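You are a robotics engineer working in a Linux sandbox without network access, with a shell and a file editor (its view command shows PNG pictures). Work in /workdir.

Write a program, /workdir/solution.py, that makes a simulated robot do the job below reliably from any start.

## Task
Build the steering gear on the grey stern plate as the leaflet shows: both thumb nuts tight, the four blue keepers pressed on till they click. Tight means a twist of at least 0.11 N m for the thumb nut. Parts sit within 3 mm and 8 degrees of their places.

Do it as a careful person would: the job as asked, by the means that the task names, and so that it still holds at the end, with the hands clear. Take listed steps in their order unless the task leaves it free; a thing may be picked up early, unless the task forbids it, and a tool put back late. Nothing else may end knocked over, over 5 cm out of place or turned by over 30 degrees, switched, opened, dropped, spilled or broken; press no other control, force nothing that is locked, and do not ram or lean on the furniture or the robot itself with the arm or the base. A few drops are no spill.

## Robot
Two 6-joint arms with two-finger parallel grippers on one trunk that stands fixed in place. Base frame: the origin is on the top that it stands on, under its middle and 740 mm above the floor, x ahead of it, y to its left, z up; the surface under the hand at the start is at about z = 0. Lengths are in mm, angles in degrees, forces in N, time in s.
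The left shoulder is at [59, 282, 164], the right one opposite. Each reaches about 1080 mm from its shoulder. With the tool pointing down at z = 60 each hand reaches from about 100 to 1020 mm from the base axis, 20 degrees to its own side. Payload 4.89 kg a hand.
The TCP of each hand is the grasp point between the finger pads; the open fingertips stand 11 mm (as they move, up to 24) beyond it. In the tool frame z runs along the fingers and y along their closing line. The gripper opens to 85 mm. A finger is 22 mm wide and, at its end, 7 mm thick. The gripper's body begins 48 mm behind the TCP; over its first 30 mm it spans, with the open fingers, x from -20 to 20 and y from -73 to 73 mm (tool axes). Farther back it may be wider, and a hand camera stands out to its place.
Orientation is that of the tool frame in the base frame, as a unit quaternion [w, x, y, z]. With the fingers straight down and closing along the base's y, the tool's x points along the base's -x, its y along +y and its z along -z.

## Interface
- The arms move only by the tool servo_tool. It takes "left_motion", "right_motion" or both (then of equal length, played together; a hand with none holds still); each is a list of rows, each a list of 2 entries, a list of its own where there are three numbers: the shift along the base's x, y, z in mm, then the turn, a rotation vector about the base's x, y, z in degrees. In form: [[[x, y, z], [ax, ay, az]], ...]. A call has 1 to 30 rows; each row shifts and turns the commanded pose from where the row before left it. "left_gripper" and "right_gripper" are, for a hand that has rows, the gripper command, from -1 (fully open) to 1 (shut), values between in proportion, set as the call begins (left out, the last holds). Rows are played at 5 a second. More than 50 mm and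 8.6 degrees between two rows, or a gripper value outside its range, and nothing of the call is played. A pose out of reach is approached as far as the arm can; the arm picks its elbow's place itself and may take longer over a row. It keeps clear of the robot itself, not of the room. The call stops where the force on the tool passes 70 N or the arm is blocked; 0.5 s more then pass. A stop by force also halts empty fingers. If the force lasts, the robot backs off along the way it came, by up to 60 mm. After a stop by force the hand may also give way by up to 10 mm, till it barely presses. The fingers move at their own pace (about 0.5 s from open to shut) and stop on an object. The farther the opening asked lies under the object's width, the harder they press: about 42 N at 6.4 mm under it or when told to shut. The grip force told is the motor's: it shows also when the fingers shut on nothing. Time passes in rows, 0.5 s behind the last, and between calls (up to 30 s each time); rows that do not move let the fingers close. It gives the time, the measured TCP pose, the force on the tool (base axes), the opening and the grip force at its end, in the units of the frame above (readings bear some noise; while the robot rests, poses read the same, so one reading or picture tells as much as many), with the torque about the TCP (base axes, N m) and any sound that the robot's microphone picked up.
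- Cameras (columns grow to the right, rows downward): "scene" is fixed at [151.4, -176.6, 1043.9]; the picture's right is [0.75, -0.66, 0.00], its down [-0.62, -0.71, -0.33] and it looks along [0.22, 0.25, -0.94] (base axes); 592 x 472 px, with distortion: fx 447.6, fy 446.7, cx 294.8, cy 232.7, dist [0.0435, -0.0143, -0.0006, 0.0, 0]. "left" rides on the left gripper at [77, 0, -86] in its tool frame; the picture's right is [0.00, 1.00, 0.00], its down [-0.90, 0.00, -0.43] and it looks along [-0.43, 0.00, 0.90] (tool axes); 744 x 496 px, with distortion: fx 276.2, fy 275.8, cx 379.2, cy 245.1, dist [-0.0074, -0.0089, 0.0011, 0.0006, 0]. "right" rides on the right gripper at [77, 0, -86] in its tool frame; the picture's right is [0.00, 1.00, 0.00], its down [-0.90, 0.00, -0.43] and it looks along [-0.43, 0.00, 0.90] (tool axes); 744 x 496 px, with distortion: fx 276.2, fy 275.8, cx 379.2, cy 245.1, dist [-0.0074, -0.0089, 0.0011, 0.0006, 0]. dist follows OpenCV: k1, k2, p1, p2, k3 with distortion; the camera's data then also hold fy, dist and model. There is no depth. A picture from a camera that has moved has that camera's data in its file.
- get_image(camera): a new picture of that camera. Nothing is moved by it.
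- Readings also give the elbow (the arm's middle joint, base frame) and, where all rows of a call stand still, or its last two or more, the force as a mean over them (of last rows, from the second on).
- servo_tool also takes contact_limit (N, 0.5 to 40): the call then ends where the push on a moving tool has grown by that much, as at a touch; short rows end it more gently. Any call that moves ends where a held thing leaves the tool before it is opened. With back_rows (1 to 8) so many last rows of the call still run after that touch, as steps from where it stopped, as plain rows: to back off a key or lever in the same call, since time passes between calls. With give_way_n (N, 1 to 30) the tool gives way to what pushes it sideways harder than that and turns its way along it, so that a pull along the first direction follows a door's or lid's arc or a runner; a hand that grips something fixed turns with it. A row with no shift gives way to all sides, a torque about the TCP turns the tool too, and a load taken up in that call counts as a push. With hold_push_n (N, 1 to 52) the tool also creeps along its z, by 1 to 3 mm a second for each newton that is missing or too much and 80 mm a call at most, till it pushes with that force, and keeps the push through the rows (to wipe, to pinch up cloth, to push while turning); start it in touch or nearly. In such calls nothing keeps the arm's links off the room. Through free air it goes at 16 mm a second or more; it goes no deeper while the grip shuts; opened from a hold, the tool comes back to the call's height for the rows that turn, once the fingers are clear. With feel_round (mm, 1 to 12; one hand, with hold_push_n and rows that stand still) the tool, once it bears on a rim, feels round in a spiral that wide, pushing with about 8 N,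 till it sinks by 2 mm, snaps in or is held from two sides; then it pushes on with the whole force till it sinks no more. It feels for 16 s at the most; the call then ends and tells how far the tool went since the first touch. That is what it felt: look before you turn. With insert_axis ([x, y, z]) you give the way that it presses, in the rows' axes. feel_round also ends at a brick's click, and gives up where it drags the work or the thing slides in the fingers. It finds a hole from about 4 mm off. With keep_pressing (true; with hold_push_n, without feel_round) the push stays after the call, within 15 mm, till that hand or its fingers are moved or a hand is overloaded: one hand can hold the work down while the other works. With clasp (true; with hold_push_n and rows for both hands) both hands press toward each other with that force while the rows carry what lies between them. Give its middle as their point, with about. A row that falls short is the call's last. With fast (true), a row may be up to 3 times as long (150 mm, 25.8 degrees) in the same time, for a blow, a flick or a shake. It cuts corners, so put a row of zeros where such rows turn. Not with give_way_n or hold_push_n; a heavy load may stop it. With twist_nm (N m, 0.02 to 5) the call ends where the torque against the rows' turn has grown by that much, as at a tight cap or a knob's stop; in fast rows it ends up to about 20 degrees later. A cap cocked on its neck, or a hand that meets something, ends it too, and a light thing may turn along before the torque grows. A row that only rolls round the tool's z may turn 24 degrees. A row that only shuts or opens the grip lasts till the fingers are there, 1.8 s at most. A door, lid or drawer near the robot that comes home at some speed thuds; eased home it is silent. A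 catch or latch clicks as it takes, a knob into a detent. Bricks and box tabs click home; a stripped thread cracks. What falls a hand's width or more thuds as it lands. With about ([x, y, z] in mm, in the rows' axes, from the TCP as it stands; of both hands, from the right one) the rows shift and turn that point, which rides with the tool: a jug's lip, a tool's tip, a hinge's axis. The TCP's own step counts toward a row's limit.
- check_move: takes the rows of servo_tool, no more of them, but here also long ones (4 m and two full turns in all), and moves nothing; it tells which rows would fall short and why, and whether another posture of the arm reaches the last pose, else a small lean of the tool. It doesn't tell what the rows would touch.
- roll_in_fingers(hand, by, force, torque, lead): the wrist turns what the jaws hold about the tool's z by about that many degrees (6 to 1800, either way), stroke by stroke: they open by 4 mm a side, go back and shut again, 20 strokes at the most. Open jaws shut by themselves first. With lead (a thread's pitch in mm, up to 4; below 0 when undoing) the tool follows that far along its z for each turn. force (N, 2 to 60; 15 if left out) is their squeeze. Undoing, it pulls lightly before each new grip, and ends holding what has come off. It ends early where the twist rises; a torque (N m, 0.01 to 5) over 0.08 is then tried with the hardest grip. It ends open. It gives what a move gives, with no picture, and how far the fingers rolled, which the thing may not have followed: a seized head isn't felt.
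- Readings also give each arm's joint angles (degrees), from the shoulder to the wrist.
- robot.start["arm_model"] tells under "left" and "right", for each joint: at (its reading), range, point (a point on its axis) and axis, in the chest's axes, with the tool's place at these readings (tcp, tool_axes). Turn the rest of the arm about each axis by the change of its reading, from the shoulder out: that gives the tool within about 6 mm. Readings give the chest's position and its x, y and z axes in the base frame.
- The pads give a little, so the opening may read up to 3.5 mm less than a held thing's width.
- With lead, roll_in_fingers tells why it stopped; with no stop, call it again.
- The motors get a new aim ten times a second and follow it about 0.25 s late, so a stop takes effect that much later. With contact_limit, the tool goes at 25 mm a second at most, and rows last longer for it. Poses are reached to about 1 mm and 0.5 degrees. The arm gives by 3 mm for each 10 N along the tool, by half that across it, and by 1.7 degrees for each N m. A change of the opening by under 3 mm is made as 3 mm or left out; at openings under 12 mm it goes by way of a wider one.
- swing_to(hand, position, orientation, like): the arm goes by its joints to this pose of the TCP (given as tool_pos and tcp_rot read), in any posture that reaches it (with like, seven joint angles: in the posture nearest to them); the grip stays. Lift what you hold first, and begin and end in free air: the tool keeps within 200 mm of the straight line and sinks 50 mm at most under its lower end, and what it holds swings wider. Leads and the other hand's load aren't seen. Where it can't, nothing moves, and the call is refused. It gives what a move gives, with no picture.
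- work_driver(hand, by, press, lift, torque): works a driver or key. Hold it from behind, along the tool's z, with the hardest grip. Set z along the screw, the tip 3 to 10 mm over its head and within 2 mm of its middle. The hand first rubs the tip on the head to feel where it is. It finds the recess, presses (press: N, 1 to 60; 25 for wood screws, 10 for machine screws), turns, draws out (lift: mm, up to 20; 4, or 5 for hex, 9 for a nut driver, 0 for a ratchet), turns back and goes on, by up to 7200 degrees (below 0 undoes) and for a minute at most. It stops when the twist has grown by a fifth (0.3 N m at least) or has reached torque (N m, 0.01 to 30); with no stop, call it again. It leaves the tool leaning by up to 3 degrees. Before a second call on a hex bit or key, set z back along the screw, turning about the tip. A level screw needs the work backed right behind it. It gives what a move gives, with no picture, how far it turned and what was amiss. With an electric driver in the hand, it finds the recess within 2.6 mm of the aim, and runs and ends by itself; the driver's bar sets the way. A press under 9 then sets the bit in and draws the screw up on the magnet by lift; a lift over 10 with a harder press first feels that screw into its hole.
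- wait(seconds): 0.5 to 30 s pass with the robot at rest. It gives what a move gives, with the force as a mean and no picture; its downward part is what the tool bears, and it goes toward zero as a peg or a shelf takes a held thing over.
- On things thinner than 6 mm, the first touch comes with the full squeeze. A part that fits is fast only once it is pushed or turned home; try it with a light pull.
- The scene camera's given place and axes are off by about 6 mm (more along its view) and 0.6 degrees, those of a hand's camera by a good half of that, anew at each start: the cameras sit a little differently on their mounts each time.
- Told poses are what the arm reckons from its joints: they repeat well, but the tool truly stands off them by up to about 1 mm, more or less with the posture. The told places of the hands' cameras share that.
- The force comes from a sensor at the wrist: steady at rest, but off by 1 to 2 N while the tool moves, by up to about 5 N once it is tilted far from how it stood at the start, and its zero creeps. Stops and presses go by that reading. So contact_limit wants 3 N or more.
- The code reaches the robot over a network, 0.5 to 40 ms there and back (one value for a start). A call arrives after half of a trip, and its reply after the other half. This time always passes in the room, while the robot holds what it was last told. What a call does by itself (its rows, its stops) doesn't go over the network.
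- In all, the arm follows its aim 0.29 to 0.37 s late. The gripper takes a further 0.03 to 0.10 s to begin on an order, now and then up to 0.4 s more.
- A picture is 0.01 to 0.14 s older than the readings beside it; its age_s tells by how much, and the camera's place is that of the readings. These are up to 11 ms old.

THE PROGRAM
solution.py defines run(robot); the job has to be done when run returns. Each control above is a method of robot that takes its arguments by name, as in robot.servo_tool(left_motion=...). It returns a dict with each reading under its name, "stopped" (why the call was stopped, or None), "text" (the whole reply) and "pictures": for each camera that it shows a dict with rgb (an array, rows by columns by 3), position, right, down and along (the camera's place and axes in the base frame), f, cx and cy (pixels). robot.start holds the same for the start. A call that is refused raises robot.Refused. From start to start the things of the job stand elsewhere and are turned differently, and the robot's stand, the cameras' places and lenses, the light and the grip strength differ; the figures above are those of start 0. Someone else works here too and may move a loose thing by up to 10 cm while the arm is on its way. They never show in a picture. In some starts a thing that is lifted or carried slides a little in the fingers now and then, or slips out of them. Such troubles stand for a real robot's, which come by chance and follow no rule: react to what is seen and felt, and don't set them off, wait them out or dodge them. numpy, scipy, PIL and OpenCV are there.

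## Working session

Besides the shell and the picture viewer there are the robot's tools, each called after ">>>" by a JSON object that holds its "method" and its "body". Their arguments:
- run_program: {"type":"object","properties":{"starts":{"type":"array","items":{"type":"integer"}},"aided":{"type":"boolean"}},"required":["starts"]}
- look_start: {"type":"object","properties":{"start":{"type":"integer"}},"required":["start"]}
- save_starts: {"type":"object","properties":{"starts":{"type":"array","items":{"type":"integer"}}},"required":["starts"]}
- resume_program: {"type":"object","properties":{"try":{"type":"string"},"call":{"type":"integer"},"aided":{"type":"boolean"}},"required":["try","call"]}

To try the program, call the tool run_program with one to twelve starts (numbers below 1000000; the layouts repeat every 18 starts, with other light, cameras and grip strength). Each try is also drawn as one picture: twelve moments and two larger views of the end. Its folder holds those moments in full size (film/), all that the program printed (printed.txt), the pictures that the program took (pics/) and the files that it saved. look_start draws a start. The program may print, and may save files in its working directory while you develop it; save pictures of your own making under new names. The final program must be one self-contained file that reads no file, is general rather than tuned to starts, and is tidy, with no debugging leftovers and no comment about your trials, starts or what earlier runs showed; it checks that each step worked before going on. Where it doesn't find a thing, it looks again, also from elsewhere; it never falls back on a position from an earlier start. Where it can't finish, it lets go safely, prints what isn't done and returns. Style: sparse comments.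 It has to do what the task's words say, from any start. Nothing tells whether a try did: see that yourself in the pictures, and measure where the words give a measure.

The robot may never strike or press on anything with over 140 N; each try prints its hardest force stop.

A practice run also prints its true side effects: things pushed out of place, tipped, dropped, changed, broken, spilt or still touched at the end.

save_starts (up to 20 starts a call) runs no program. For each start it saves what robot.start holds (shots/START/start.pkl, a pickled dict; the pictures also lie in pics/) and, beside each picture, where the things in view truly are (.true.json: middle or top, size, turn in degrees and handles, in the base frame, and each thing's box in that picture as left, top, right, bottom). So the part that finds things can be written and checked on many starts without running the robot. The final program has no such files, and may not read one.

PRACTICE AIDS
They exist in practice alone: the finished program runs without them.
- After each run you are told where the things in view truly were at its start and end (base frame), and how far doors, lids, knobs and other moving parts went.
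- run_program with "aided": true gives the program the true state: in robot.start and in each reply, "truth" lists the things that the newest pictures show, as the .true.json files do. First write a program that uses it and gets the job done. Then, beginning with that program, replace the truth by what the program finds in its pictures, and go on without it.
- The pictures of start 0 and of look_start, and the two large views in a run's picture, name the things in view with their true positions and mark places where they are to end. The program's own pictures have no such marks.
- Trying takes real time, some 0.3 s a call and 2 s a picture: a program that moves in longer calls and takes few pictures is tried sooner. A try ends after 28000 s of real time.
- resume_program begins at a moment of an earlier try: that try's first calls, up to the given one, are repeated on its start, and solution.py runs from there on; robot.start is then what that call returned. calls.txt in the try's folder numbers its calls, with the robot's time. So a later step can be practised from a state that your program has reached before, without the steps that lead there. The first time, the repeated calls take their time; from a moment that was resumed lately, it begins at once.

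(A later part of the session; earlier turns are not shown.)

>>> {"method": "run_program", "body": {"starts": [7,9,11,12,13,14,15,16,17], "aided": true}}

```text
start 7: the program ran to its end; ended at 2625 s after 1934 calls; force stops 0; side effects: none; picture: runs/025_start7/film.png
truly, at the start (base frame, mm): steering servo middle [235.0, -338.0, 32.0], turned 21.0 degrees; rudder bush middle [217.0, 90.0, 14.0], turned -137.0 degrees; rudder bush middle [517.0, -215.0, 14.0], turned 171.0 degrees; red tiller middle [515.0, 240.0, 7.0], turned -60.0 degrees; green tiller middle [359.0, -75.0, 13.0], turned 31.0 degrees; servo horn middle [436.0, -221.0, 10.0], turned -129.0 degrees; tie bar middle [538.0, 74.0, 3.0], turned -86.0 degrees; drag link middle [460.0, 71.0, 15.0], turned -93.0 degrees; thumb nut middle [149.0, -14.0, 11.0], turned -108.0 degrees; thumb nut middle [248.0, -181.0, 10.0], turned 0.0 degrees; link keeper middle [608.0, 280.0, 7.0], turned 82.0 degrees; link keeper middle [498.0, -1.0, 7.0], turned -21.0 degrees; link keeper middle [203.0, -174.0, 7.0], turned -27.0 degrees; link keeper middle [495.0, -107.0, 7.0], turned -85.0 degrees; leaflet middle [664.0, -29.0, 133.0], turned -91.0 degrees
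truly, at the end (base frame, mm): steering servo middle [270.0, 110.0, 45.0], turned -91.0 degrees; rudder bush middle [371.0, 20.0, 50.0], turned 135.0 degrees; rudder bush middle [370.0, 119.0, 50.0], turned -136.0 degrees; red tiller middle [350.0, 120.0, 57.0], turned -90.0 degrees; green tiller middle [336.0, 20.0, 57.0], turned -90.0 degrees; servo horn middle [285.0, 96.0, 73.0], turned -91.0 degrees; tie bar middle [330.0, 70.0, 71.0], turned 90.0 degrees; drag link middle [300.0, 58.0, 70.0], turned -90.0 degrees; thumb nut middle [270.0, 151.0, 63.0], turned -83.0 degrees; thumb nut middle [270.0, 69.0, 63.0], turned 97.0 degrees; link keeper middle [329.0, 120.0, 80.0], turned 45.0 degrees; link keeper middle [300.0, 20.0, 79.0], turned 24.0 degrees; link keeper middle [301.0, 96.0, 80.0], turned -65.0 degrees; link keeper middle [330.0, 20.0, 80.0], turned -27.0 degrees; leaflet middle [664.0, -29.0, 133.0], turned -91.0 degrees; wheelhouse roof middle [280.0, 390.0, 12.0], turned -90.0 degrees
Trouble while trying to fit the nut: the nut isn't where it was
Trouble while trying to fit the nut: practice drop: the held thing left the tool
Trouble while trying to fit the bush: practice drop: the held thing left the tool
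Trouble while trying to fit the bush: practice drop: the held thing left the tool
Trouble while trying to fit the red tiller: practice drop: the held thing left the tool
Trouble while trying to fit the tie bar: practice drop: the held thing left the tool
Trouble while trying to fit the tie bar: practice drop: the held thing left the tool
Trouble while trying to fit the keeper: practice drop: the held thing left the tool
The steering gear is built.
calls 1934 time 2624.9 cpu 253

start 9: the program ran to its end; ended at 3185 s after 2239 calls; force stops 0; side effects: none; picture: runs/025_start9/film.png
truly, at the start (base frame, mm): steering servo middle [103.0, -106.0, 32.0], turned 79.0 degrees; rudder bush middle [262.0, 293.0, 18.0], turned -80.0 degrees; rudder bush middle [511.0, -166.0, 14.0], turned 138.0 degrees; red tiller middle [216.0, -25.0, 7.0], turned -62.0 degrees; green tiller middle [251.0, -102.0, 11.0], turned 25.0 degrees; servo horn middle [525.0, -287.0, 10.0], turned -130.0 degrees; tie bar middle [514.0, 76.0, 14.0], turned -87.0 degrees; drag link middle [455.0, 70.0, 15.0], turned -90.0 degrees; thumb nut middle [561.0, 282.0, 11.0], turned -48.0 degrees; thumb nut middle [357.0, -39.0, 12.0], turned 129.0 degrees; link keeper middle [205.0, 245.0, 7.0], turned -64.0 degrees; link keeper middle [415.0, 139.0, 7.0], turned -22.0 degrees; link keeper middle [440.0, -23.0, 7.0], turned -15.0 degrees; link keeper middle [423.0, 92.0, 7.0], turned -97.0 degrees; leaflet middle [647.0, 28.0, 133.0], turned -91.0 degrees; fore deck middle [535.0, 441.0, 9.0], turned -90.0 degrees
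truly, at the end (base frame, mm): steering servo middle [270.0, 110.0, 45.0], turned -90.0 degrees; rudder bush middle [370.0, 20.0, 50.0], turned -71.0 degrees; rudder bush middle [370.0, 120.0, 50.0], turned 172.0 degrees; red tiller middle [350.0, 120.0, 57.0], turned -90.0 degrees; green tiller middle [335.0, 20.0, 56.0], turned -91.0 degrees; servo horn middle [284.0, 96.0, 73.0], turned -90.0 degrees; tie bar middle [329.0, 70.0, 70.0], turned -90.0 degrees; drag link middle [299.0, 59.0, 70.0], turned 89.0 degrees; thumb nut middle [270.0, 151.0, 63.0], turned -172.0 degrees; thumb nut middle [270.0, 69.0, 63.0], turned 130.0 degrees; link keeper middle [298.0, 20.0, 77.0], turned -74.0 degrees; link keeper middle [300.0, 96.0, 80.0], turned -64.0 degrees; link keeper middle [329.0, 120.0, 80.0], turned -41.0 degrees; link keeper middle [328.0, 20.0, 79.0], turned -91.0 degrees; leaflet middle [647.0, 28.0, 133.0], turned -91.0 degrees; wheelhouse roof middle [280.0, 390.0, 12.0], turned -90.0 degrees
Trouble while trying to fit the nut: the nut doesn't sit well in the fingers
Trouble while trying to fit the nut: practice drop: the held thing left the tool
Trouble while trying to fit the nut: practice drop: the held thing left the tool
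Trouble while trying to fit the horn: the right arm didn't arrive: stopped in row 15 (right hand): the held thing left the tool; the commanded pose is now the measured one
Trouble while trying to fit the horn: practice drop: the held thing left the tool
Trouble while trying to fit the horn: practice drop: the held thing left the tool
Trouble while trying to fit the horn: the horn can't be reached where it lies
Trouble while trying to fit the drag link: the drag link isn't where it was
Trouble while trying to fit the keeper: practice drop: the held thing left the tool
Trouble while trying to fit the keeper: practice drop: the held thing left the tool
Trouble while trying to fit the keeper: practice drop: the held thing left the tool
The steering gear is built.
calls 2239 time 3185.2 cpu 328

start 11: the program ran to its end; ended at 2272 s after 1629 calls; force stops 0; side effects: none; picture: runs/025_start11/film.png
truly, at the start (base frame, mm): steering servo middle [319.0, -311.0, 32.0], turned 37.0 degrees; rudder bush middle [520.0, 296.0, 14.0], turned 161.0 degrees; rudder bush middle [202.0, -88.0, 14.0], turned -67.0 degrees; red tiller middle [341.0, 218.0, 11.0], turned 43.0 degrees; green tiller middle [291.0, -120.0, 11.0], turned 177.0 degrees; servo horn middle [210.0, 75.0, 10.0], turned 94.0 degrees; tie bar middle [496.0, 69.0, 14.0], turned -97.0 degrees; drag link middle [455.0, 70.0, 15.0], turned -90.0 degrees; thumb nut middle [232.0, 119.0, 12.0], turned -32.0 degrees; thumb nut middle [218.0, -187.0, 11.0], turned -65.0 degrees; link keeper middle [433.0, -13.0, 7.0], turned -171.0 degrees; link keeper middle [157.0, 48.0, 7.0], turned -9.0 degrees; link keeper middle [466.0, 257.0, 7.0], turned 171.0 degrees; link keeper middle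 [430.0, -244.0, 7.0], turned -121.0 degrees; leaflet middle [646.0, 31.0, 133.0], turned -93.0 degrees; fore deck middle [535.0, 441.0, 9.0], turned -90.0 degrees
truly, at the end (base frame, mm): steering servo middle [270.0, 110.0, 45.0], turned -90.0 degrees; rudder bush middle [370.0, 120.0, 50.0], turned 141.0 degrees; rudder bush middle [371.0, 19.0, 50.0], turned -90.0 degrees; red tiller middle [350.0, 120.0, 57.0], turned -90.0 degrees; green tiller middle [336.0, 20.0, 57.0], turned -90.0 degrees; servo horn middle [285.0, 96.0, 73.0], turned -89.0 degrees; tie bar middle [330.0, 70.0, 71.0], turned -90.0 degrees; drag link middle [301.0, 58.0, 70.0], turned -90.0 degrees; thumb nut middle [270.0, 151.0, 63.0], turned -83.0 degrees; thumb nut middle [270.0, 69.0, 63.0], turned -174.0 degrees; link keeper middle [300.0, 20.0, 79.0], turned -105.0 degrees; link keeper middle [301.0, 96.0, 80.0], turned -36.0 degrees; link keeper middle [329.0, 120.0, 80.0], turned 146.0 degrees; link keeper middle [330.0, 20.0, 80.0], turned -74.0 degrees; leaflet middle [646.0, 31.0, 133.0], turned -93.0 degrees; wheelhouse roof middle [280.0, 390.0, 12.0], turned -90.0 degrees
Trouble while trying to fit the green tiller: practice drop: the held thing left the tool
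Trouble while trying to fit the keeper: practice drop: the held thing left the tool
Trouble while trying to centre the linkage: the gear doesn't stand amidships
The steering gear is built.
calls 1629 time 2272.4 cpu 223

start 12: the program ran to its end; ended at 3195 s after 2270 calls; force stops 0; side effects: none; picture: runs/025_start12/film.png
truly, at the start (base frame, mm): steering servo middle [519.0, -239.0, 32.0], turned 96.0 degrees; rudder bush middle [178.0, -21.0, 14.0], turned 5.0 degrees; rudder bush middle [492.0, -91.0, 14.0], turned 7.0 degrees; red tiller middle [411.0, 81.0, 13.0], turned -178.0 degrees; green tiller middle [419.0, -301.0, 7.0], turned 106.0 degrees; servo horn middle [342.0, -252.0, 10.0], turned -164.0 degrees; tie bar middle [505.0, 70.0, 14.0], turned -90.0 degrees; drag link middle [455.0, 70.0, 15.0], turned -90.0 degrees; thumb nut middle [115.0, 187.0, 11.0], turned -120.0 degrees; thumb nut middle [183.0, 94.0, 11.0], turned 133.0 degrees; link keeper middle [491.0, 156.0, 7.0], turned -105.0 degrees; link keeper middle [438.0, -2.0, 7.0], turned 68.0 degrees; link keeper middle [460.0, -50.0, 7.0], turned 112.0 degrees; link keeper middle [230.0, 27.0, 7.0], turned -13.0 degrees; leaflet middle [664.0, 30.0, 133.0], turned -90.0 degrees; fore deck middle [535.0, 441.0, 9.0], turned -90.0 degrees
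truly, at the end (base frame, mm): steering servo middle [270.0, 110.0, 45.0], turned -90.0 degrees; rudder bush middle [371.0, 20.0, 50.0], turned 45.0 degrees; rudder bush middle [370.0, 120.0, 50.0], turned -9.0 degrees; red tiller middle [350.0, 120.0, 57.0], turned -90.0 degrees; green tiller middle [336.0, 20.0, 57.0], turned -89.0 degrees; servo horn middle [285.0, 96.0, 73.0], turned -90.0 degrees; tie bar middle [329.0, 70.0, 71.0], turned -89.0 degrees; drag link middle [301.0, 58.0, 70.0], turned -90.0 degrees; thumb nut middle [270.0, 69.0, 63.0], turned -117.0 degrees; thumb nut middle [270.0, 151.0, 63.0], turned 7.0 degrees; link keeper middle [329.0, 120.0, 80.0], turned -157.0 degrees; link keeper middle [301.0, 96.0, 80.0], turned 98.0 degrees; link keeper middle [330.0, 20.0, 80.0], turned 153.0 degrees; link keeper middle [300.0, 19.0, 79.0], turned -43.0 degrees; leaflet middle [664.0, 30.0, 133.0], turned -90.0 degrees; wheelhouse roof middle [280.0, 390.0, 12.0], turned -90.0 degrees
Trouble while trying to fit the servo: the right arm didn't arrive: stopped in row 4 (right hand): the held thing left the tool; the commanded pose is now the measured one
Trouble while trying to fit the servo: practice drop: the held thing left the tool
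Trouble while trying to fit the servo: practice drop: the held thing left the tool
Trouble while trying to fit the servo: the left arm didn't arrive: stopped in row 4 (left hand): the held thing left the tool; the commanded pose is now the measured one
Trouble while trying to fit the servo: practice drop: the held thing left the tool
Trouble while trying to fit the nut: practice drop: the held thing left the tool
Trouble while trying to fit the red tiller: the red tiller doesn't sit well in the fingers
Trouble while trying to fit the red tiller: the fingers met something on the way to the red tiller
Trouble while trying to fit the red tiller: practice drop: the held thing left the tool
Trouble while trying to fit the red tiller: the fingers met something on the way to the red tiller
Trouble while trying to fit the keeper: practice drop: the held thing left the tool
Trouble while trying to fit the keeper: the left arm didn't arrive: stopped in row 8 (left hand): the held thing left the tool; the commanded pose is now the measured one
The steering gear is built.
calls 2270 time 3195.4 cpu 347

start 13: the program ran to its end; ended at 1287 s after 1277 calls; force stops 0; side effects: none; picture: runs/025_start13/film.png
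truly, at the start (base frame, mm): steering servo middle [210.0, -315.0, 32.0], turned -102.0 degrees; rudder bush middle [227.0, 2.0, 14.0], turned 28.0 degrees; rudder bush middle [128.0, -213.0, 14.0], turned -55.0 degrees; red tiller middle [312.0, 215.0, 11.0], turned -179.0 degrees; green tiller middle [280.0, -160.0, 7.0], turned 3.0 degrees; servo horn middle [420.0, -21.0, 10.0], turned 132.0 degrees; tie bar middle [495.0, 72.0, 14.0], turned -83.0 degrees; drag link middle [455.0, 70.0, 15.0], turned -90.0 degrees; thumb nut middle [213.0, 162.0, 11.0], turned 47.0 degrees; thumb nut middle [497.0, -31.0, 11.0], turned 28.0 degrees; link keeper middle [423.0, 155.0, 7.0], turned 11.0 degrees; link keeper middle [372.0, 334.0, 7.0], turned 14.0 degrees; link keeper middle [468.0, -177.0, 7.0], turned 156.0 degrees; link keeper middle [475.0, -141.0, 7.0], turned 68.0 degrees; leaflet middle [664.0, 27.0, 133.0], turned -92.0 degrees
truly, at the end (base frame, mm): steering servo middle [279.0, -334.0, 25.0], turned 69.0 degrees; rudder bush middle [227.0, 2.0, 14.0], turned 28.0 degrees; rudder bush middle [128.0, -213.0, 14.0], turned -55.0 degrees; red tiller middle [312.0, 215.0, 11.0], turned -179.0 degrees; green tiller middle [280.0, -161.0, 7.0], turned 3.0 degrees; servo horn middle [420.0, -21.0, 10.0], turned 132.0 degrees; tie bar middle [495.0, 72.0, 14.0], turned -83.0 degrees; drag link middle [455.0, 70.0, 15.0], turned -90.0 degrees; thumb nut middle [213.0, 162.0, 11.0], turned 47.0 degrees; thumb nut middle [497.0, -31.0, 11.0], turned 28.0 degrees; link keeper middle [423.0, 155.0, 7.0], turned 11.0 degrees; link keeper middle [372.0, 334.0, 7.0], turned 14.0 degrees; link keeper middle [468.0, -177.0, 7.0], turned 156.0 degrees; link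 keeper middle [475.0, -141.0, 7.0], turned 68.0 degrees; wheelhouse roof middle [280.0, 390.0, 12.0], turned -90.0 degrees; wheelhouse middle [280.0, 480.0, 22.0], turned -90.0 degrees
Trouble while trying to fit the servo: the left arm didn't arrive: None
Trouble while trying to fit the servo: practice drop: the held thing left the tool
Trouble while trying to fit the servo: no servo is in sight
Trouble while trying to fit the servo: no servo is in sight
Trouble while trying to fit the servo: no servo is in sight
Trouble while trying to fit the servo: no servo is in sight
Trouble while trying to fit the servo: no servo is in sight
Not done: a servo isn't fitted; a nut isn't fitted; a nut isn't fitted; a bush isn't fitted; a bush isn't fitted; a red tiller isn't fitted; a green tiller isn't fitted; a horn isn't fitted; a tie bar isn't fitted; a drag link isn't fitted; a keeper isn't fitted; a keeper isn't fitted; a keeper isn't fitted; a keeper isn't fitted; the linkage isn't centred
calls 1277 time 1287.3 cpu 269

start 14: the program ran to its end; ended at 2979 s after 2101 calls; force stops 0; side effects: none; picture: runs/025_start14/film.png
truly, at the start (base frame, mm): steering servo middle [186.0, -263.0, 32.0], turned -175.0 degrees; rudder bush middle [508.0, 185.0, 14.0], turned -6.0 degrees; rudder bush middle [219.0, -6.0, 14.0], turned -81.0 degrees; red tiller middle [452.0, 248.0, 7.0], turned -177.0 degrees; green tiller middle [422.0, -60.0, 9.0], turned -90.0 degrees; servo horn middle [177.0, -145.0, 10.0], turned 71.0 degrees; tie bar middle [495.0, 77.0, 14.0], turned -90.0 degrees; drag link middle [459.0, 64.0, 14.0], turned -89.0 degrees; thumb nut middle [209.0, 227.0, 11.0], turned -167.0 degrees; thumb nut middle [540.0, -245.0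, 11.0], turned 69.0 degrees; link keeper middle [133.0, 104.0, 7.0], turned 127.0 degrees; link keeper middle [398.0, 177.0, 7.0], turned 42.0 degrees; link keeper middle [503.0, -56.0, 7.0], turned -81.0 degrees; link keeper middle [354.0, -212.0, 7.0], turned -162.0 degrees; leaflet middle [658.0, 19.0, 133.0], turned -88.0 degrees; fore deck middle [535.0, 441.0, 9.0], turned -90.0 degrees
truly, at the end (base frame, mm): steering servo middle [270.0, 110.0, 45.0], turned -91.0 degrees; rudder bush middle [370.0, 120.0, 50.0], turned -38.0 degrees; rudder bush middle [370.0, 20.0, 50.0], turned 45.0 degrees; red tiller middle [350.0, 120.0, 57.0], turned -89.0 degrees; green tiller middle [335.0, 20.0, 56.0], turned -90.0 degrees; servo horn middle [284.0, 96.0, 73.0], turned -91.0 degrees; tie bar middle [329.0, 69.0, 70.0], turned -90.0 degrees; drag link middle [299.0, 57.0, 70.0], turned -90.0 degrees; thumb nut middle [270.0, 151.0, 63.0], turned -152.0 degrees; thumb nut middle [270.0, 69.0, 63.0], turned 108.0 degrees; link keeper middle [300.0, 96.0, 81.0], turned 86.0 degrees; link keeper middle [329.0, 119.0, 80.0], turned -9.0 degrees; link keeper middle [328.0, 19.0, 79.0], turned -40.0 degrees; link keeper middle [298.0, 20.0, 77.0], turned -114.0 degrees; leaflet middle [658.0, 19.0, 133.0], turned -88.0 degrees; wheelhouse roof middle [280.0, 390.0, 12.0], turned -90.0 degrees
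Trouble while trying to fit the servo: practice drop: the held thing left the tool
Trouble while trying to fit the bush: the bush isn't where it was
Trouble while trying to fit the bush: practice drop: the held thing left the tool
Trouble while trying to fit the bush: practice drop: the held thing left the tool
Trouble while trying to fit the bush: practice drop: the held thing left the tool
Trouble while trying to fit the green tiller: practice drop: the held thing left the tool
Trouble while trying to fit the green tiller: practice drop: the held thing left the tool
Trouble while trying to fit the drag link: practice drop: the held thing left the tool
The steering gear is built.
calls 2101 time 2978.8 cpu 282

start 15: the program ran to its end; ended at 3707 s after 2253 calls; force stops 0; side effects: none; picture: runs/025_start15/film.png
truly, at the start (base frame, mm): steering servo middle [156.0, -142.0, 32.0], turned -84.0 degrees; rudder bush middle [317.0, 213.0, 18.0], turned 162.0 degrees; rudder bush middle [353.0, -261.0, 14.0], turned 23.0 degrees; red tiller middle [165.0, 25.0, 9.0], turned -22.0 degrees; green tiller middle [266.0, -79.0, 13.0], turned 76.0 degrees; servo horn middle [109.0, -182.0, 10.0], turned 174.0 degrees; tie bar middle [484.0, -36.0, 3.0], turned -90.0 degrees; drag link middle [405.0, 20.0, 15.0], turned -90.0 degrees; thumb nut middle [555.0, 226.0, 11.0], turned 155.0 degrees; thumb nut middle [257.0, 131.0, 12.0], turned -173.0 degrees; link keeper middle [410.0, 285.0, 7.0], turned 95.0 degrees; link keeper middle [410.0, 120.0, 7.0], turned 166.0 degrees; link keeper middle [340.0, -403.0, 7.0], turned -142.0 degrees; link keeper middle [431.0, -245.0, 7.0], turned 12.0 degrees; leaflet middle [609.0, -36.0,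 133.0], turned -91.0 degrees
truly, at the end (base frame, mm): steering servo middle [220.0, 60.0, 45.0], turned -90.0 degrees; rudder bush middle [320.0, 70.0, 50.0], turned 127.0 degrees; rudder bush middle [320.0, -30.0, 50.0], turned -160.0 degrees; red tiller middle [300.0, 70.0, 57.0], turned -91.0 degrees; green tiller middle [285.0, -30.0, 56.0], turned -90.0 degrees; servo horn middle [235.0, 46.0, 73.0], turned -91.0 degrees; tie bar middle [279.0, 20.0, 70.0], turned -91.0 degrees; drag link middle [437.0, -87.0, 7.0], turned -75.0 degrees; thumb nut middle [220.0, 19.0, 63.0], turned -25.0 degrees; thumb nut middle [220.0, 101.0, 63.0], turned 143.0 degrees; link keeper middle [410.0, 285.0, 7.0], turned 95.0 degrees; link keeper middle [410.0, 120.0, 7.0], turned 166.0 degrees; link keeper middle [340.0, -403.0, 7.0], turned -142.0 degrees; link keeper middle [431.0, -245.0, 7.0], turned 12.0 degrees; leaflet middle [609.0, -36.0, 133.0], turned -91.0 degrees
Trouble while trying to fit the bush: the bush isn't where it was
Trouble while trying to fit the bush: practice drop: the held thing left the tool
Trouble while trying to fit the bush: practice drop: the held thing left the tool
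Trouble while trying to fit the green tiller: the fingers met something on the way to the green tiller
Trouble while trying to fit the green tiller: practice drop: the held thing left the tool
Trouble while trying to fit the drag link: practice drop: the held thing left the tool
Trouble while trying to fit the drag link: the drag link doesn't come to lie well
Trouble while trying to fit the drag link: the drag link doesn't come to lie well
Trouble while trying to fit the drag link: the drag link doesn't come to lie well
Trouble while trying to fit the drag link: the drag link doesn't come to lie well
Trouble while trying to fit the drag link: the drag link can't be reached where it lies
Trouble while trying to fit the drag link: the drag link can't be reached where it lies
Not done: a drag link isn't fitted; a keeper isn't fitted; a keeper isn't fitted; a keeper isn't fitted; a keeper isn't fitted; the linkage isn't centred
calls 2253 time 3707.1 cpu 414

start 16: the program ran to its end; ended at 1416 s after 960 calls; force stops 0; side effects: none; picture: runs/025_start16/film.png
truly, at the start (base frame, mm): steering servo middle [73.0, -82.0, 32.0], turned -8.0 degrees; rudder bush middle [214.0, -35.0, 14.0], turned 6.0 degrees; rudder bush middle [331.0, -307.0, 14.0], turned -39.0 degrees; red tiller middle [445.0, -166.0, 7.0], turned 114.0 degrees; green tiller middle [512.0, -283.0, 7.0], turned -28.0 degrees; servo horn middle [475.0, -327.0, 10.0], turned -19.0 degrees; tie bar middle [496.0, -36.0, 14.0], turned -85.0 degrees; drag link middle [455.0, -30.0, 15.0], turned -90.0 degrees; thumb nut middle [153.0, 46.0, 11.0], turned 114.0 degrees; thumb nut middle [414.0, -338.0, 11.0], turned 32.0 degrees; link keeper middle [194.0, 153.0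, 7.0], turned 21.0 degrees; link keeper middle [116.0, 138.0, 7.0], turned 46.0 degrees; link keeper middle [297.0, 86.0, 7.0], turned -57.0 degrees; link keeper middle [200.0, -316.0, 7.0], turned 1.0 degrees; leaflet middle [642.0, -3.0, 133.0], turned -89.0 degrees; fore deck middle [535.0, 341.0, 9.0], turned -90.0 degrees
truly, at the end (base frame, mm): steering servo middle [270.0, 10.0, 45.0], turned -90.0 degrees; rudder bush middle [370.0, 20.0, 50.0], turned -85.0 degrees; rudder bush middle [537.0, 14.0, 9.0], turned -163.0 degrees; red tiller middle [445.0, -166.0, 7.0], turned 114.0 degrees; green tiller middle [512.0, -283.0, 7.0], turned -28.0 degrees; servo horn middle [475.0, -327.0, 10.0], turned -19.0 degrees; tie bar middle [507.0, -47.0, 12.0], turned -129.0 degrees; drag link middle [455.0, -30.0, 15.0], turned -90.0 degrees; thumb nut middle [270.0, 51.0, 63.0], turned 80.0 degrees; thumb nut middle [270.0, -31.0, 63.0], turned 64.0 degrees; link keeper middle [194.0, 153.0, 7.0], turned 21.0 degrees; link keeper middle [116.0, 138.0, 7.0], turned 46.0 degrees; link keeper middle [297.0, 86.0, 7.0], turned -57.0 degrees; link keeper middle [200.0, -316.0, 7.0], turned 1.0 degrees; leaflet middle [642.0, -3.0, 133.0], turned -89.0 degrees; fore deck middle [535.0, 341.0, 9.0], turned -90.0 degrees
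Trouble while trying to fit the servo: practice drop: the held thing left the tool
Trouble while trying to fit the nut: practice drop: the held thing left the tool
Trouble while trying to fit the bush: practice drop: the held thing left the tool
Trouble while trying to fit the bush: practice drop: the held thing left the tool
Trouble while trying to fit the bush: the right arm didn't arrive: stopped in row 4 (right hand): the held thing left the tool; the commanded pose is now the measured one
Trouble while trying to fit the bush: the right arm didn't arrive: stopped in row 1 (right hand): the held thing left the tool; the commanded pose is now the measured one
Trouble while trying to fit the bush: practice drop: the held thing left the tool
Trouble while trying to fit the bush: the bush can't be reached where it lies
Trouble while trying to fit the bush: the bush can't be reached where it lies
Trouble while trying to fit the bush: the bush can't be reached where it lies
Trouble while trying to fit the bush: the bush can't be reached where it lies
Not done: a bush isn't fitted; a red tiller isn't fitted; a green tiller isn't fitted; a horn isn't fitted; a tie bar isn't fitted; a drag link isn't fitted; a keeper isn't fitted; a keeper isn't fitted; a keeper isn't fitted; a keeper isn't fitted; the linkage isn't centred
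calls 960 time 1415.7 cpu 173

start 17: the program ran to its end; ended at 3183 s after 2267 calls; force stops 0; side effects: none; picture: runs/025_start17/film.png
truly, at the start (base frame, mm): steering servo middle [306.0, -350.0, 32.0], turned -8.0 degrees; rudder bush middle [198.0, 39.0, 14.0], turned 99.0 degrees; rudder bush middle [201.0, -15.0, 14.0], turned -94.0 degrees; red tiller middle [202.0, 242.0, 7.0], turned 66.0 degrees; green tiller middle [412.0, 110.0, 11.0], turned -180.0 degrees; servo horn middle [519.0, -306.0, 10.0], turned -119.0 degrees; tie bar middle [503.0, 40.0, 14.0], turned -87.0 degrees; drag link middle [455.0, 20.0, 15.0], turned -90.0 degrees; thumb nut middle [219.0, 87.0, 11.0], turned 129.0 degrees; thumb nut middle [170.0, 147.0, 11.0], turned 5.0 degrees; link keeper middle [621.0, 267.0, 7.0], turned -104.0 degrees; link keeper middle [443.0, 109.0, 7.0], turned -51.0 degrees; link keeper middle [444.0, -246.0, 7.0], turned 36.0 degrees; link keeper middle [495.0, -107.0, 7.0], turned 28.0 degrees; leaflet middle [645.0, 11.0, 133.0], turned -93.0 degrees; fore deck middle [535.0, 391.0, 9.0], turned -90.0 degrees
truly, at the end (base frame, mm): steering servo middle [270.0, 60.0, 45.0], turned -90.0 degrees; rudder bush middle [369.0, -30.0, 51.0], turned 135.0 degrees; rudder bush middle [370.0, 70.0, 50.0], turned -67.0 degrees; red tiller middle [350.0, 70.0, 57.0], turned -89.0 degrees; green tiller middle [334.0, -30.0, 54.0], turned -90.0 degrees; servo horn middle [285.0, 46.0, 73.0], turned -90.0 degrees; tie bar middle [328.0, 20.0, 70.0], turned -91.0 degrees; drag link middle [299.0, 8.0, 68.0], turned -93.0 degrees; thumb nut middle [270.0, 19.0, 63.0], turned 19.0 degrees; thumb nut middle [270.0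, 101.0, 63.0], turned -38.0 degrees; link keeper middle [301.0, 45.0, 81.0], turned -101.0 degrees; link keeper middle [329.0, 69.0, 80.0], turned -102.0 degrees; link keeper middle [325.0, -30.0, 78.0], turned 98.0 degrees; link keeper middle [296.0, -30.0, 75.0], turned 72.0 degrees; leaflet middle [645.0, 11.0, 133.0], turned -93.0 degrees; wheelhouse roof middle [280.0, 340.0, 12.0], turned -90.0 degrees
Trouble while trying to fit the bush: practice drop: the held thing left the tool
Trouble while trying to fit the bush: practice drop: the held thing left the tool
Trouble while trying to fit the red tiller: practice drop: the held thing left the tool
Trouble while trying to fit the red tiller: practice drop: the held thing left the tool
Trouble while trying to fit the red tiller: practice drop: the held thing left the tool
Trouble while trying to fit the tie bar: practice drop: the held thing left the tool
Trouble while trying to fit the keeper: the keeper isn't where it was
Trouble while trying to press the keeper on: the keeper hasn't clicked on
Trouble while trying to press the keeper on: the keeper hasn't clicked on
Trouble while trying to press the keeper on: the keeper hasn't clicked on
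Trouble while trying to press the keeper on: the keeper hasn't clicked on
Trouble while trying to press the keeper on: the keeper hasn't clicked on
Trouble while trying to press the keeper on: the keeper hasn't clicked on
Trouble while trying to press the keeper on: the keeper hasn't clicked on
Not done: a keeper isn't fast; a keeper isn't fast; a keeper isn't fast; the linkage isn't centred
calls 2267 time 3183.5 cpu 291
```

```bash
cd /workdir && ls && wc -l src/*.py && ls runs | tail -30
```

```text
around.sh
brk.py
build.py
cal0.pkl
col.pkl
core.py
dev1.py
dev2.py
dev3.py
dev_drop.py
dev_fit.py
dev_log.py
dev_rec.py
dev_state.py
dv.py
ed.py
lg.py
lib0.py
log.txt
m1.py
m2.py
m3.py
m4.py
mkstate.py
mont.py
none1.pkl
none2.pkl
o1.txt
o2.txt
o3.txt
o3_none.txt
o4.txt
off.py
pics
plate_fit.pkl
runs
shots
sm.py
solution.py
src
src_015
start0
t1.py
t10.py
t11.py
t12.py
t13.py
t14.py
t15.py
t16.py
t17.py
t18.py
t19.py
t2.py
t20.py
t21.py
t22.py
t23.py
t24.py
t25.py
t26.py
t27.py
t28.py
t29.py
t3.py
t30.py
t31.py
t32.py
t33.py
t34.py
t35.py
t36.py
t37.py
t38.py
t4.py
t5.py
t6.py
t7.py
t8.py
t9.py
v
vz.py
    90 src/a_geom.py
   148 src/b_shape.py
   103 src/c_parts.py
   227 src/d_vision.py
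   212 src/e_arm.py
   192 src/f_cell.py
   305 src/g_find.py
   140 src/h_survey.py
   244 src/i_grasp.py
   204 src/j_hands.py
   202 src/k_build.py
   278 src/l_fasten.py
  2345 total
021_start7
021_start8
022_start10
022_start11
022_start12
022_start13
022_start14
022_start15
022_start16
022_start17
022_start9
023_start36
023_start37
023_start38
023_start39
023_start40
023_start41
023_start42
023_start44
023_start46
024_start36
025_start11
025_start12
025_start13
025_start14
025_start15
025_start16
025_start17
025_start7
025_start9
```

```bash
cd /workdir && cat src/l_fasten.py
```

```text
# ---------------------------------------------------------------- fastening, and the whole job

NUT_GRIP_LEVEL, NUT_LIGHT_GAP, NUT_OPEN_GAP = 67.2, 18.5, 31.0
RUN_TWIST, TIGHT_TWIST, PROOF_TWIST = 0.1, 0.25, 0.18
TILLER_PLAY = 2.2
TOPS = {"red tiller": 18, "green tiller": 18, "horn": 14, "keeper": 13}


class Builder(Fitter):
    def __init__(self, robot):
        super().__init__(robot)
        self.seats, self.centred = leaflet_seats(), False

    def wrench(self, centre, nut):
        """The arm that can turn widest round a nut, its upright pose in mid turn, and half of the turn."""
        tools, things = [Pose(centre, upright(yaw)) for yaw in range(0, 360, 5)], self.things(nut)
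        free = [finger_room(tool, 22, things) > 1.5 and hand_room(tool, 22, things) > 3 for tool in tools]
        for half in (120, 90, 60, 50, 45, 40, 30, 20):
            options = []
            for arm, (i, tool) in itertools.product(self.arms, enumerate(tools)):
                q = arm.joints(tool)
                if q is not None and abs(q[5]) + half < 165 and np.roll(free, half // 5 - i)[:2 * half // 5 + 1].all():
                    options.append((self.strain(arm, tool), arm, tool))
            for strain, arm, tool in sorted(options, key=lambda option: option[0]):
                turns = [tool.turned(rot(Z, turn)) for turn in np.linspace(-half, half, 9)]
                if strain < np.inf and all(self.clear(arm, pose, hand=False, alone=True) for pose in turns):
                    self.make_way(arm, turns, 30)
                    return arm, tool, half
        raise Trouble("there is no room to turn the nut")

    def tighten(self, seat):
        """Runs a nut down in strokes with a light grip, tightens it with a hard one, and tries whether it holds."""
        nut = seat.part
        arm, tool, half = self.wrench(self.plate.pose((*seat.at[:2], NUT_GRIP_LEVEL + tip_reach(21))), nut)
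        arm.grip(NUT_OPEN_GAP)
        self.travel(arm, tool.shifted(Z * 25))
        if arm.feel(-Z * 25, 4, 5):
            self.spurned.append((arm, tool))
            raise Trouble("the fingers met something on the way to the nut")
        turned, stiff = 0, False
        while not seat.fast and turned < 4500:
            back = wrap(heading(arm.aim.R[:, 0]) - heading(tool.R[:, 0])) - half
            arm.roll(back, 23.5, NUT_OPEN_GAP, np.clip(tool.p - arm.aim.p, -3, 3))
            if stiff:
                stiff, stroke = arm.roll(min(2 * half - 10, 50), 2, 0, twist_nm=TIGHT_TWIST)
                if stiff:
                    arm.rest(1.0)
                    held, slip = arm.roll(8, 1, 0, twist_nm=PROOF_TWIST)
                    seat.fast = held and slip < 4
            else:
                stiff, stroke = arm.roll(2 * half, 23.5, NUT_LIGHT_GAP, -0.8 * Z, twist_nm=RUN_TWIST)
                stiff |= turned > 2600
                if arm.gap < 19:
                    arm.grip(0)
            turned += max(stroke, 30)
            if arm.gap < 17:
                self.unseat(seat)
                raise Trouble("the nut isn't on its stud")
        arm.grip(NUT_OPEN_GAP)
        arm.move(backed(arm.aim, 35), step=8)
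        nut.pose = self.aim_for(seat, nut.pose)
        score = self.measure(nut, [], spreads(0.3, 0.3, 3, 0.5, 0.5, 4), 5)
        if not seat.fast or score > 0.6 and self.height(seat, nut) > 3:
            seat.fast = False
            raise Trouble("the nut doesn't get tight on the servo")

    def stance(self, points, support, keeper):
        """The arm and pose to hold the support down at one point, and the other's pose to press the keeper at the next."""
        options = {}
        for arm, role in itertools.product(self.arms, (0, 1)):
            options[arm, role], things = [], self.things(self.seats[0].part, *(support, keeper)[:role + 1])
            for azimuth, lean in itertools.product(range(0, 360, 20), (15, 25, 35, 45, 55)):
                pose = prod(points[role], azimuth, lean)
                cost = self.strain(arm, pose) + (lean / 100) ** 2
                if cost < np.inf and min(leeway(body, things, 5) for body in gripper_at(pose.shifted(-Z * 3 * role), 0)) > 2:
                    balls = np.delete(arm.balls(arm.joints(pose), 0), LINK_BALLS + np.array([0, 1, 4, 5]), 0)
                    options[arm, role].append((cost, pose, balls))
        pairs = []
        for arm in self.arms:
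            for (a, hold, own), (b, press, theirs) in itertools.product(options[arm, 0], options[self.other(arm), 1]):
                room = (cdist(own[:, :3], theirs[:, :3]) - own[:, 3:] - theirs[:, 3]).min()
                apart = gripper_at(hold, 0)[0].clearance(gripper_at(press, 0)[0], 9) if room > 8 else 0
                if apart > 4:
                    pairs.append((a + b - min(room, 25) / 100 - min(apart, 9) / 40, (arm, hold, press)))
        if not pairs:
            raise Trouble("there is no room to press the keeper on")
        return min(pairs, key=lambda pair: pair[0])[1]

    def press_on(self, seat):
        """One hand holds the hub down, so that the arm stays level, while the other presses the keeper till it clicks."""
        keeper, (support,) = seat.part, seat.supports()
        away = unit((support.pose.p - keeper.pose.p) * (1, 1, 0))

        def points():
            return np.array([support.pose(Z * TOPS[support.name]) + 4.5 * away, keeper.pose(Z * TOPS["keeper"])])

        planned = points()
        holder, hold, press = self.stance(planned, support, keeper)
        presser = self.other(holder)
        self.spurned.append((presser, press))
        for arm in self.arms:
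            arm.grip(0)
            arm.clicked = False
        self.make_way(holder, [backed(hold, 50), hold], 25)
        self.travel(holder, backed(hold, 50))
        self.travel(presser, backed(press, 50), shoo=False)
        if self.measure(keeper, [support], spreads(1.5, 1.5, 1, 1, 1, 4), 6) < 0.55 or not self.sits(seat, keeper):
            raise Trouble("the keeper doesn't show on its pin")
        hold, press = [pose.shifted(shift + Z * rise) for pose, shift, rise in zip((hold, press), points() - planned, (3, 5))]
        holder.glide(backed(hold, 12), hold, step=10)
        presser.glide(backed(press, 12), press, step=10)
        holder.read(presser.rest())
        zeros = holder.force, presser.force
        if not holder.feel(-Z * 8, 0.7, 3):
            raise Trouble(f"the fingers don't meet the {support.name}")
        for push in (12, 32, 32):
            holder.bear(zeros[0], 2 * away - Z * push)
        for _ in range(16):
            load = presser.force - zeros[1]
            if load[2] > 22 or presser.at.p[2] < press.p[2] - 10:
                break
            presser.move(presser.aim.shifted(load * (1, 1, 0) / 8 - Z * 1.3), step=0.8)
            presser.rest()
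            if presser.clicked:
                seat.fast = True
                break
        for arm, pose in ((presser, press), (holder, hold)):
            arm.move(pose, step=1.5)
            arm.move(backed(pose, 45), step=15)
        seat.fast |= holder.clicked or presser.clicked
        score = self.measure(keeper, [support], spreads(1, 1, 1, 1, 1, 4), 4)
        if not seat.fast or score < 0.55:
            raise Trouble("the keeper hasn't clicked on")

    def straighten(self, seat, swing, sag):
        """Sets a tiller or the horn level and amidships by its hub, with all that is linked to it; tells whether it is.

        A tiller only stays level with its stock against the far side of the bush.
        """
        part, (below, point) = seat.part, seat.on[0]
        goal = (below.pose(self.plate.pose) @ Pose(point)).shifted(seat.at)
        goal = goal @ Pose(X * TILLER_PLAY * (seat.kind in TILLERS))
        for attempt in range(4):
            swung = abs(wrap(heading(part.pose.R[:, 0]) - heading(goal.R[:, 0])))
            if swung < swing + attempt / 3 and angle(part.pose.R[:, 2], Z) < sag + attempt / 2:
                return True
            self.costs = {}
            plan = attempt < 3 and self.plan(part, goal, (0,), 12, self.things(part))
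            if not plan:
                return False
            arm = plan.arm
            self.take(part, plan)
            turn, shift = rotvec(goal.R @ part.pose.R.T), goal.p + Z - part.pose.p
            poses = [part.pose.turned(spin(turn * share)).shifted(shift * share) for share in (0.25, 0.5, 0.75, 1)]
            arm.move(*[pose @ arm.grasp.inv() for pose in poses], turn=2)
            arm.feel(-Z * 3, 0.7, 4)
            arm.move(arm.at)
            self.release(arm)
            fitted = set(self.fitted)
            self.review()
            if fitted != set(self.fitted):
                raise Trouble("the parts don't sit as they did")

    def centre(self):
        self.review()
        if all(seat.part for seat in self.seats):
            red, green, horn = [seat for seat in self.seats if seat.kind in SWINGING]
            for seat, swing, sag in ((green, 1.0, 2.0), (red, 2.2, 2.8), (horn, 3.0, 5.0)):
                self.straighten(seat, swing, sag)
            self.centred = self.straighten(green, 1.4, 2.4)
        if not self.centred:
            raise Trouble("the gear doesn't stand amidships")

    def unseat(self, seat):
        """Gives up a seat's part, and what was fitted on it, to be looked for anew."""
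        for other in self.seats:
            if other.part and any(below is seat for below, _ in other.on):
                self.unseat(other)
        self.lose(seat.part)
        seat.part, seat.fast, self.centred = None, False, False

    def review(self):
        """Looks which parts are in their seats, up to the first empty one, and how the linkage has swung."""
        def best(poses):
            near, spread = self.things(seat.part), ANYHOW if seat.on else SEATED
            bodies = [refit(Body(SHAPES[seat.kind], pose, seat.kind), views, near, 5, spread) for pose in poses]
            scores = [agreement(views, body, near, slack=1.0) for body in bodies]
            scores = [score * min(1, count / 60) * self.sits(seat, body) for body, (score, count) in zip(bodies, scores)]
            return bodies[np.argmax(scores)], max(scores)

        views = self.look_round(self.plate.pose((-50, 0, 0)), 200, 55)
        if len(views) < 3:
            raise Trouble("the hands find no places to look at the plate from")
        fit(views, [], [self.plate], self.things(self.plate), reach=4)
        awaited = next((seat.kind for seat in self.seats if not seat.part), None)
        for seat in self.seats:
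            if not seat.part and not (seat.kind == awaited and awaited in self.missing() and all(seat.supports())):
                continue
            pose = seat.part.pose if seat.part else seat.pose(self.plate.pose)
            poses = [pose] + [self.aim_for(seat, pose).shifted(Z * rise) for rise in (0, 4)]
            found, score = best(poses)
            if score < 0.75 and seat.kind in SWINGING:
                found, score = best(poses + [pose.turned(rot(Z, yaw)) for yaw in range(-180, 180, 5)])
            carrying = any(other.part and below is seat for other in self.seats for below, _ in other.on)
            if not seat.part and score > 0.7:
                seat.part = found
                self.parts.append(found)
                self.fitted.append(found)
            if seat.part and score > 0.5:
                seat.part.pose, seat.part.views = found.pose, views
            elif seat.part and not (seat.fast or carrying):
                self.unseat(seat)

    def next_step(self):
        """What the leaflet asks for next, in words and as a call."""
        for seat in self.seats:
            if not seat.part:
                return f"fit the {seat.kind}", functools.partial(self.in_line, self.fit_part, seat)
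            if seat.kind == "nut" and not seat.fast:
                return "tighten the nut", functools.partial(self.tighten, seat)
        for seat in self.seats:
            if seat.kind == "keeper" and not seat.fast:
                return "press the keeper on", functools.partial(self.in_line, self.press_on, seat)
        return None if self.centred else ("centre the linkage", self.centre)

    def in_line(self, action, seat):
        """Straightens what a seat's part goes on, where that has swung or sagged far, and then acts."""
        for below, _ in seat.on:
            if below.kind in SWINGING:
                self.straighten(below, 6, 4.2 if action == self.press_on else 5.5)
        action(seat)

    def build(self):
        self.find_fixtures()
        self.search()
        self.work()

    def work(self):
        """Takes the steps in turn; after trouble it looks at how things stand, and goes on from there."""
        failures, disturbed = collections.Counter(), False
        while step := self.next_step():
            words, call = step
            progress = sum(bool(seat.part) + seat.fast for seat in self.seats)
            self.caution = 20 * min(failures[progress], 3)
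            try:
                if disturbed:
                    self.review()
                    disturbed = False
                else:
                    call()
                    self.spurned = []
            except Trouble as trouble:
                print(f"Trouble while trying to {words}: {trouble}")
                failures[progress] += 1
                if failures[progress] > 6 or failures.total() > 25:
                    return
                disturbed |= min(self.plate.distance(np.array([arm.at.p * (1, 1, 0) for arm in self.arms]))) < 120
                self.recover()

    def finish(self):
        """Takes the hands clear and tells what isn't done."""
        self.recover()
        undone = [f"a {seat.kind} isn't fitted" for seat in self.seats if not seat.part]
        undone += [f"a {seat.kind} isn't fast" for seat in self.seats
                   if seat.part and seat.kind in ("nut", "keeper") and not seat.fast]
        undone += [] if self.centred else ["the linkage isn't centred"]
        print("Not done: " + "; ".join(undone) if undone else "The steering gear is built.")


def run(robot):
    builder = Builder(robot)
    try:
        builder.build()
    except Exception as trouble:
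        print(f"Stopped: {trouble!r}")
    builder.finish()
```

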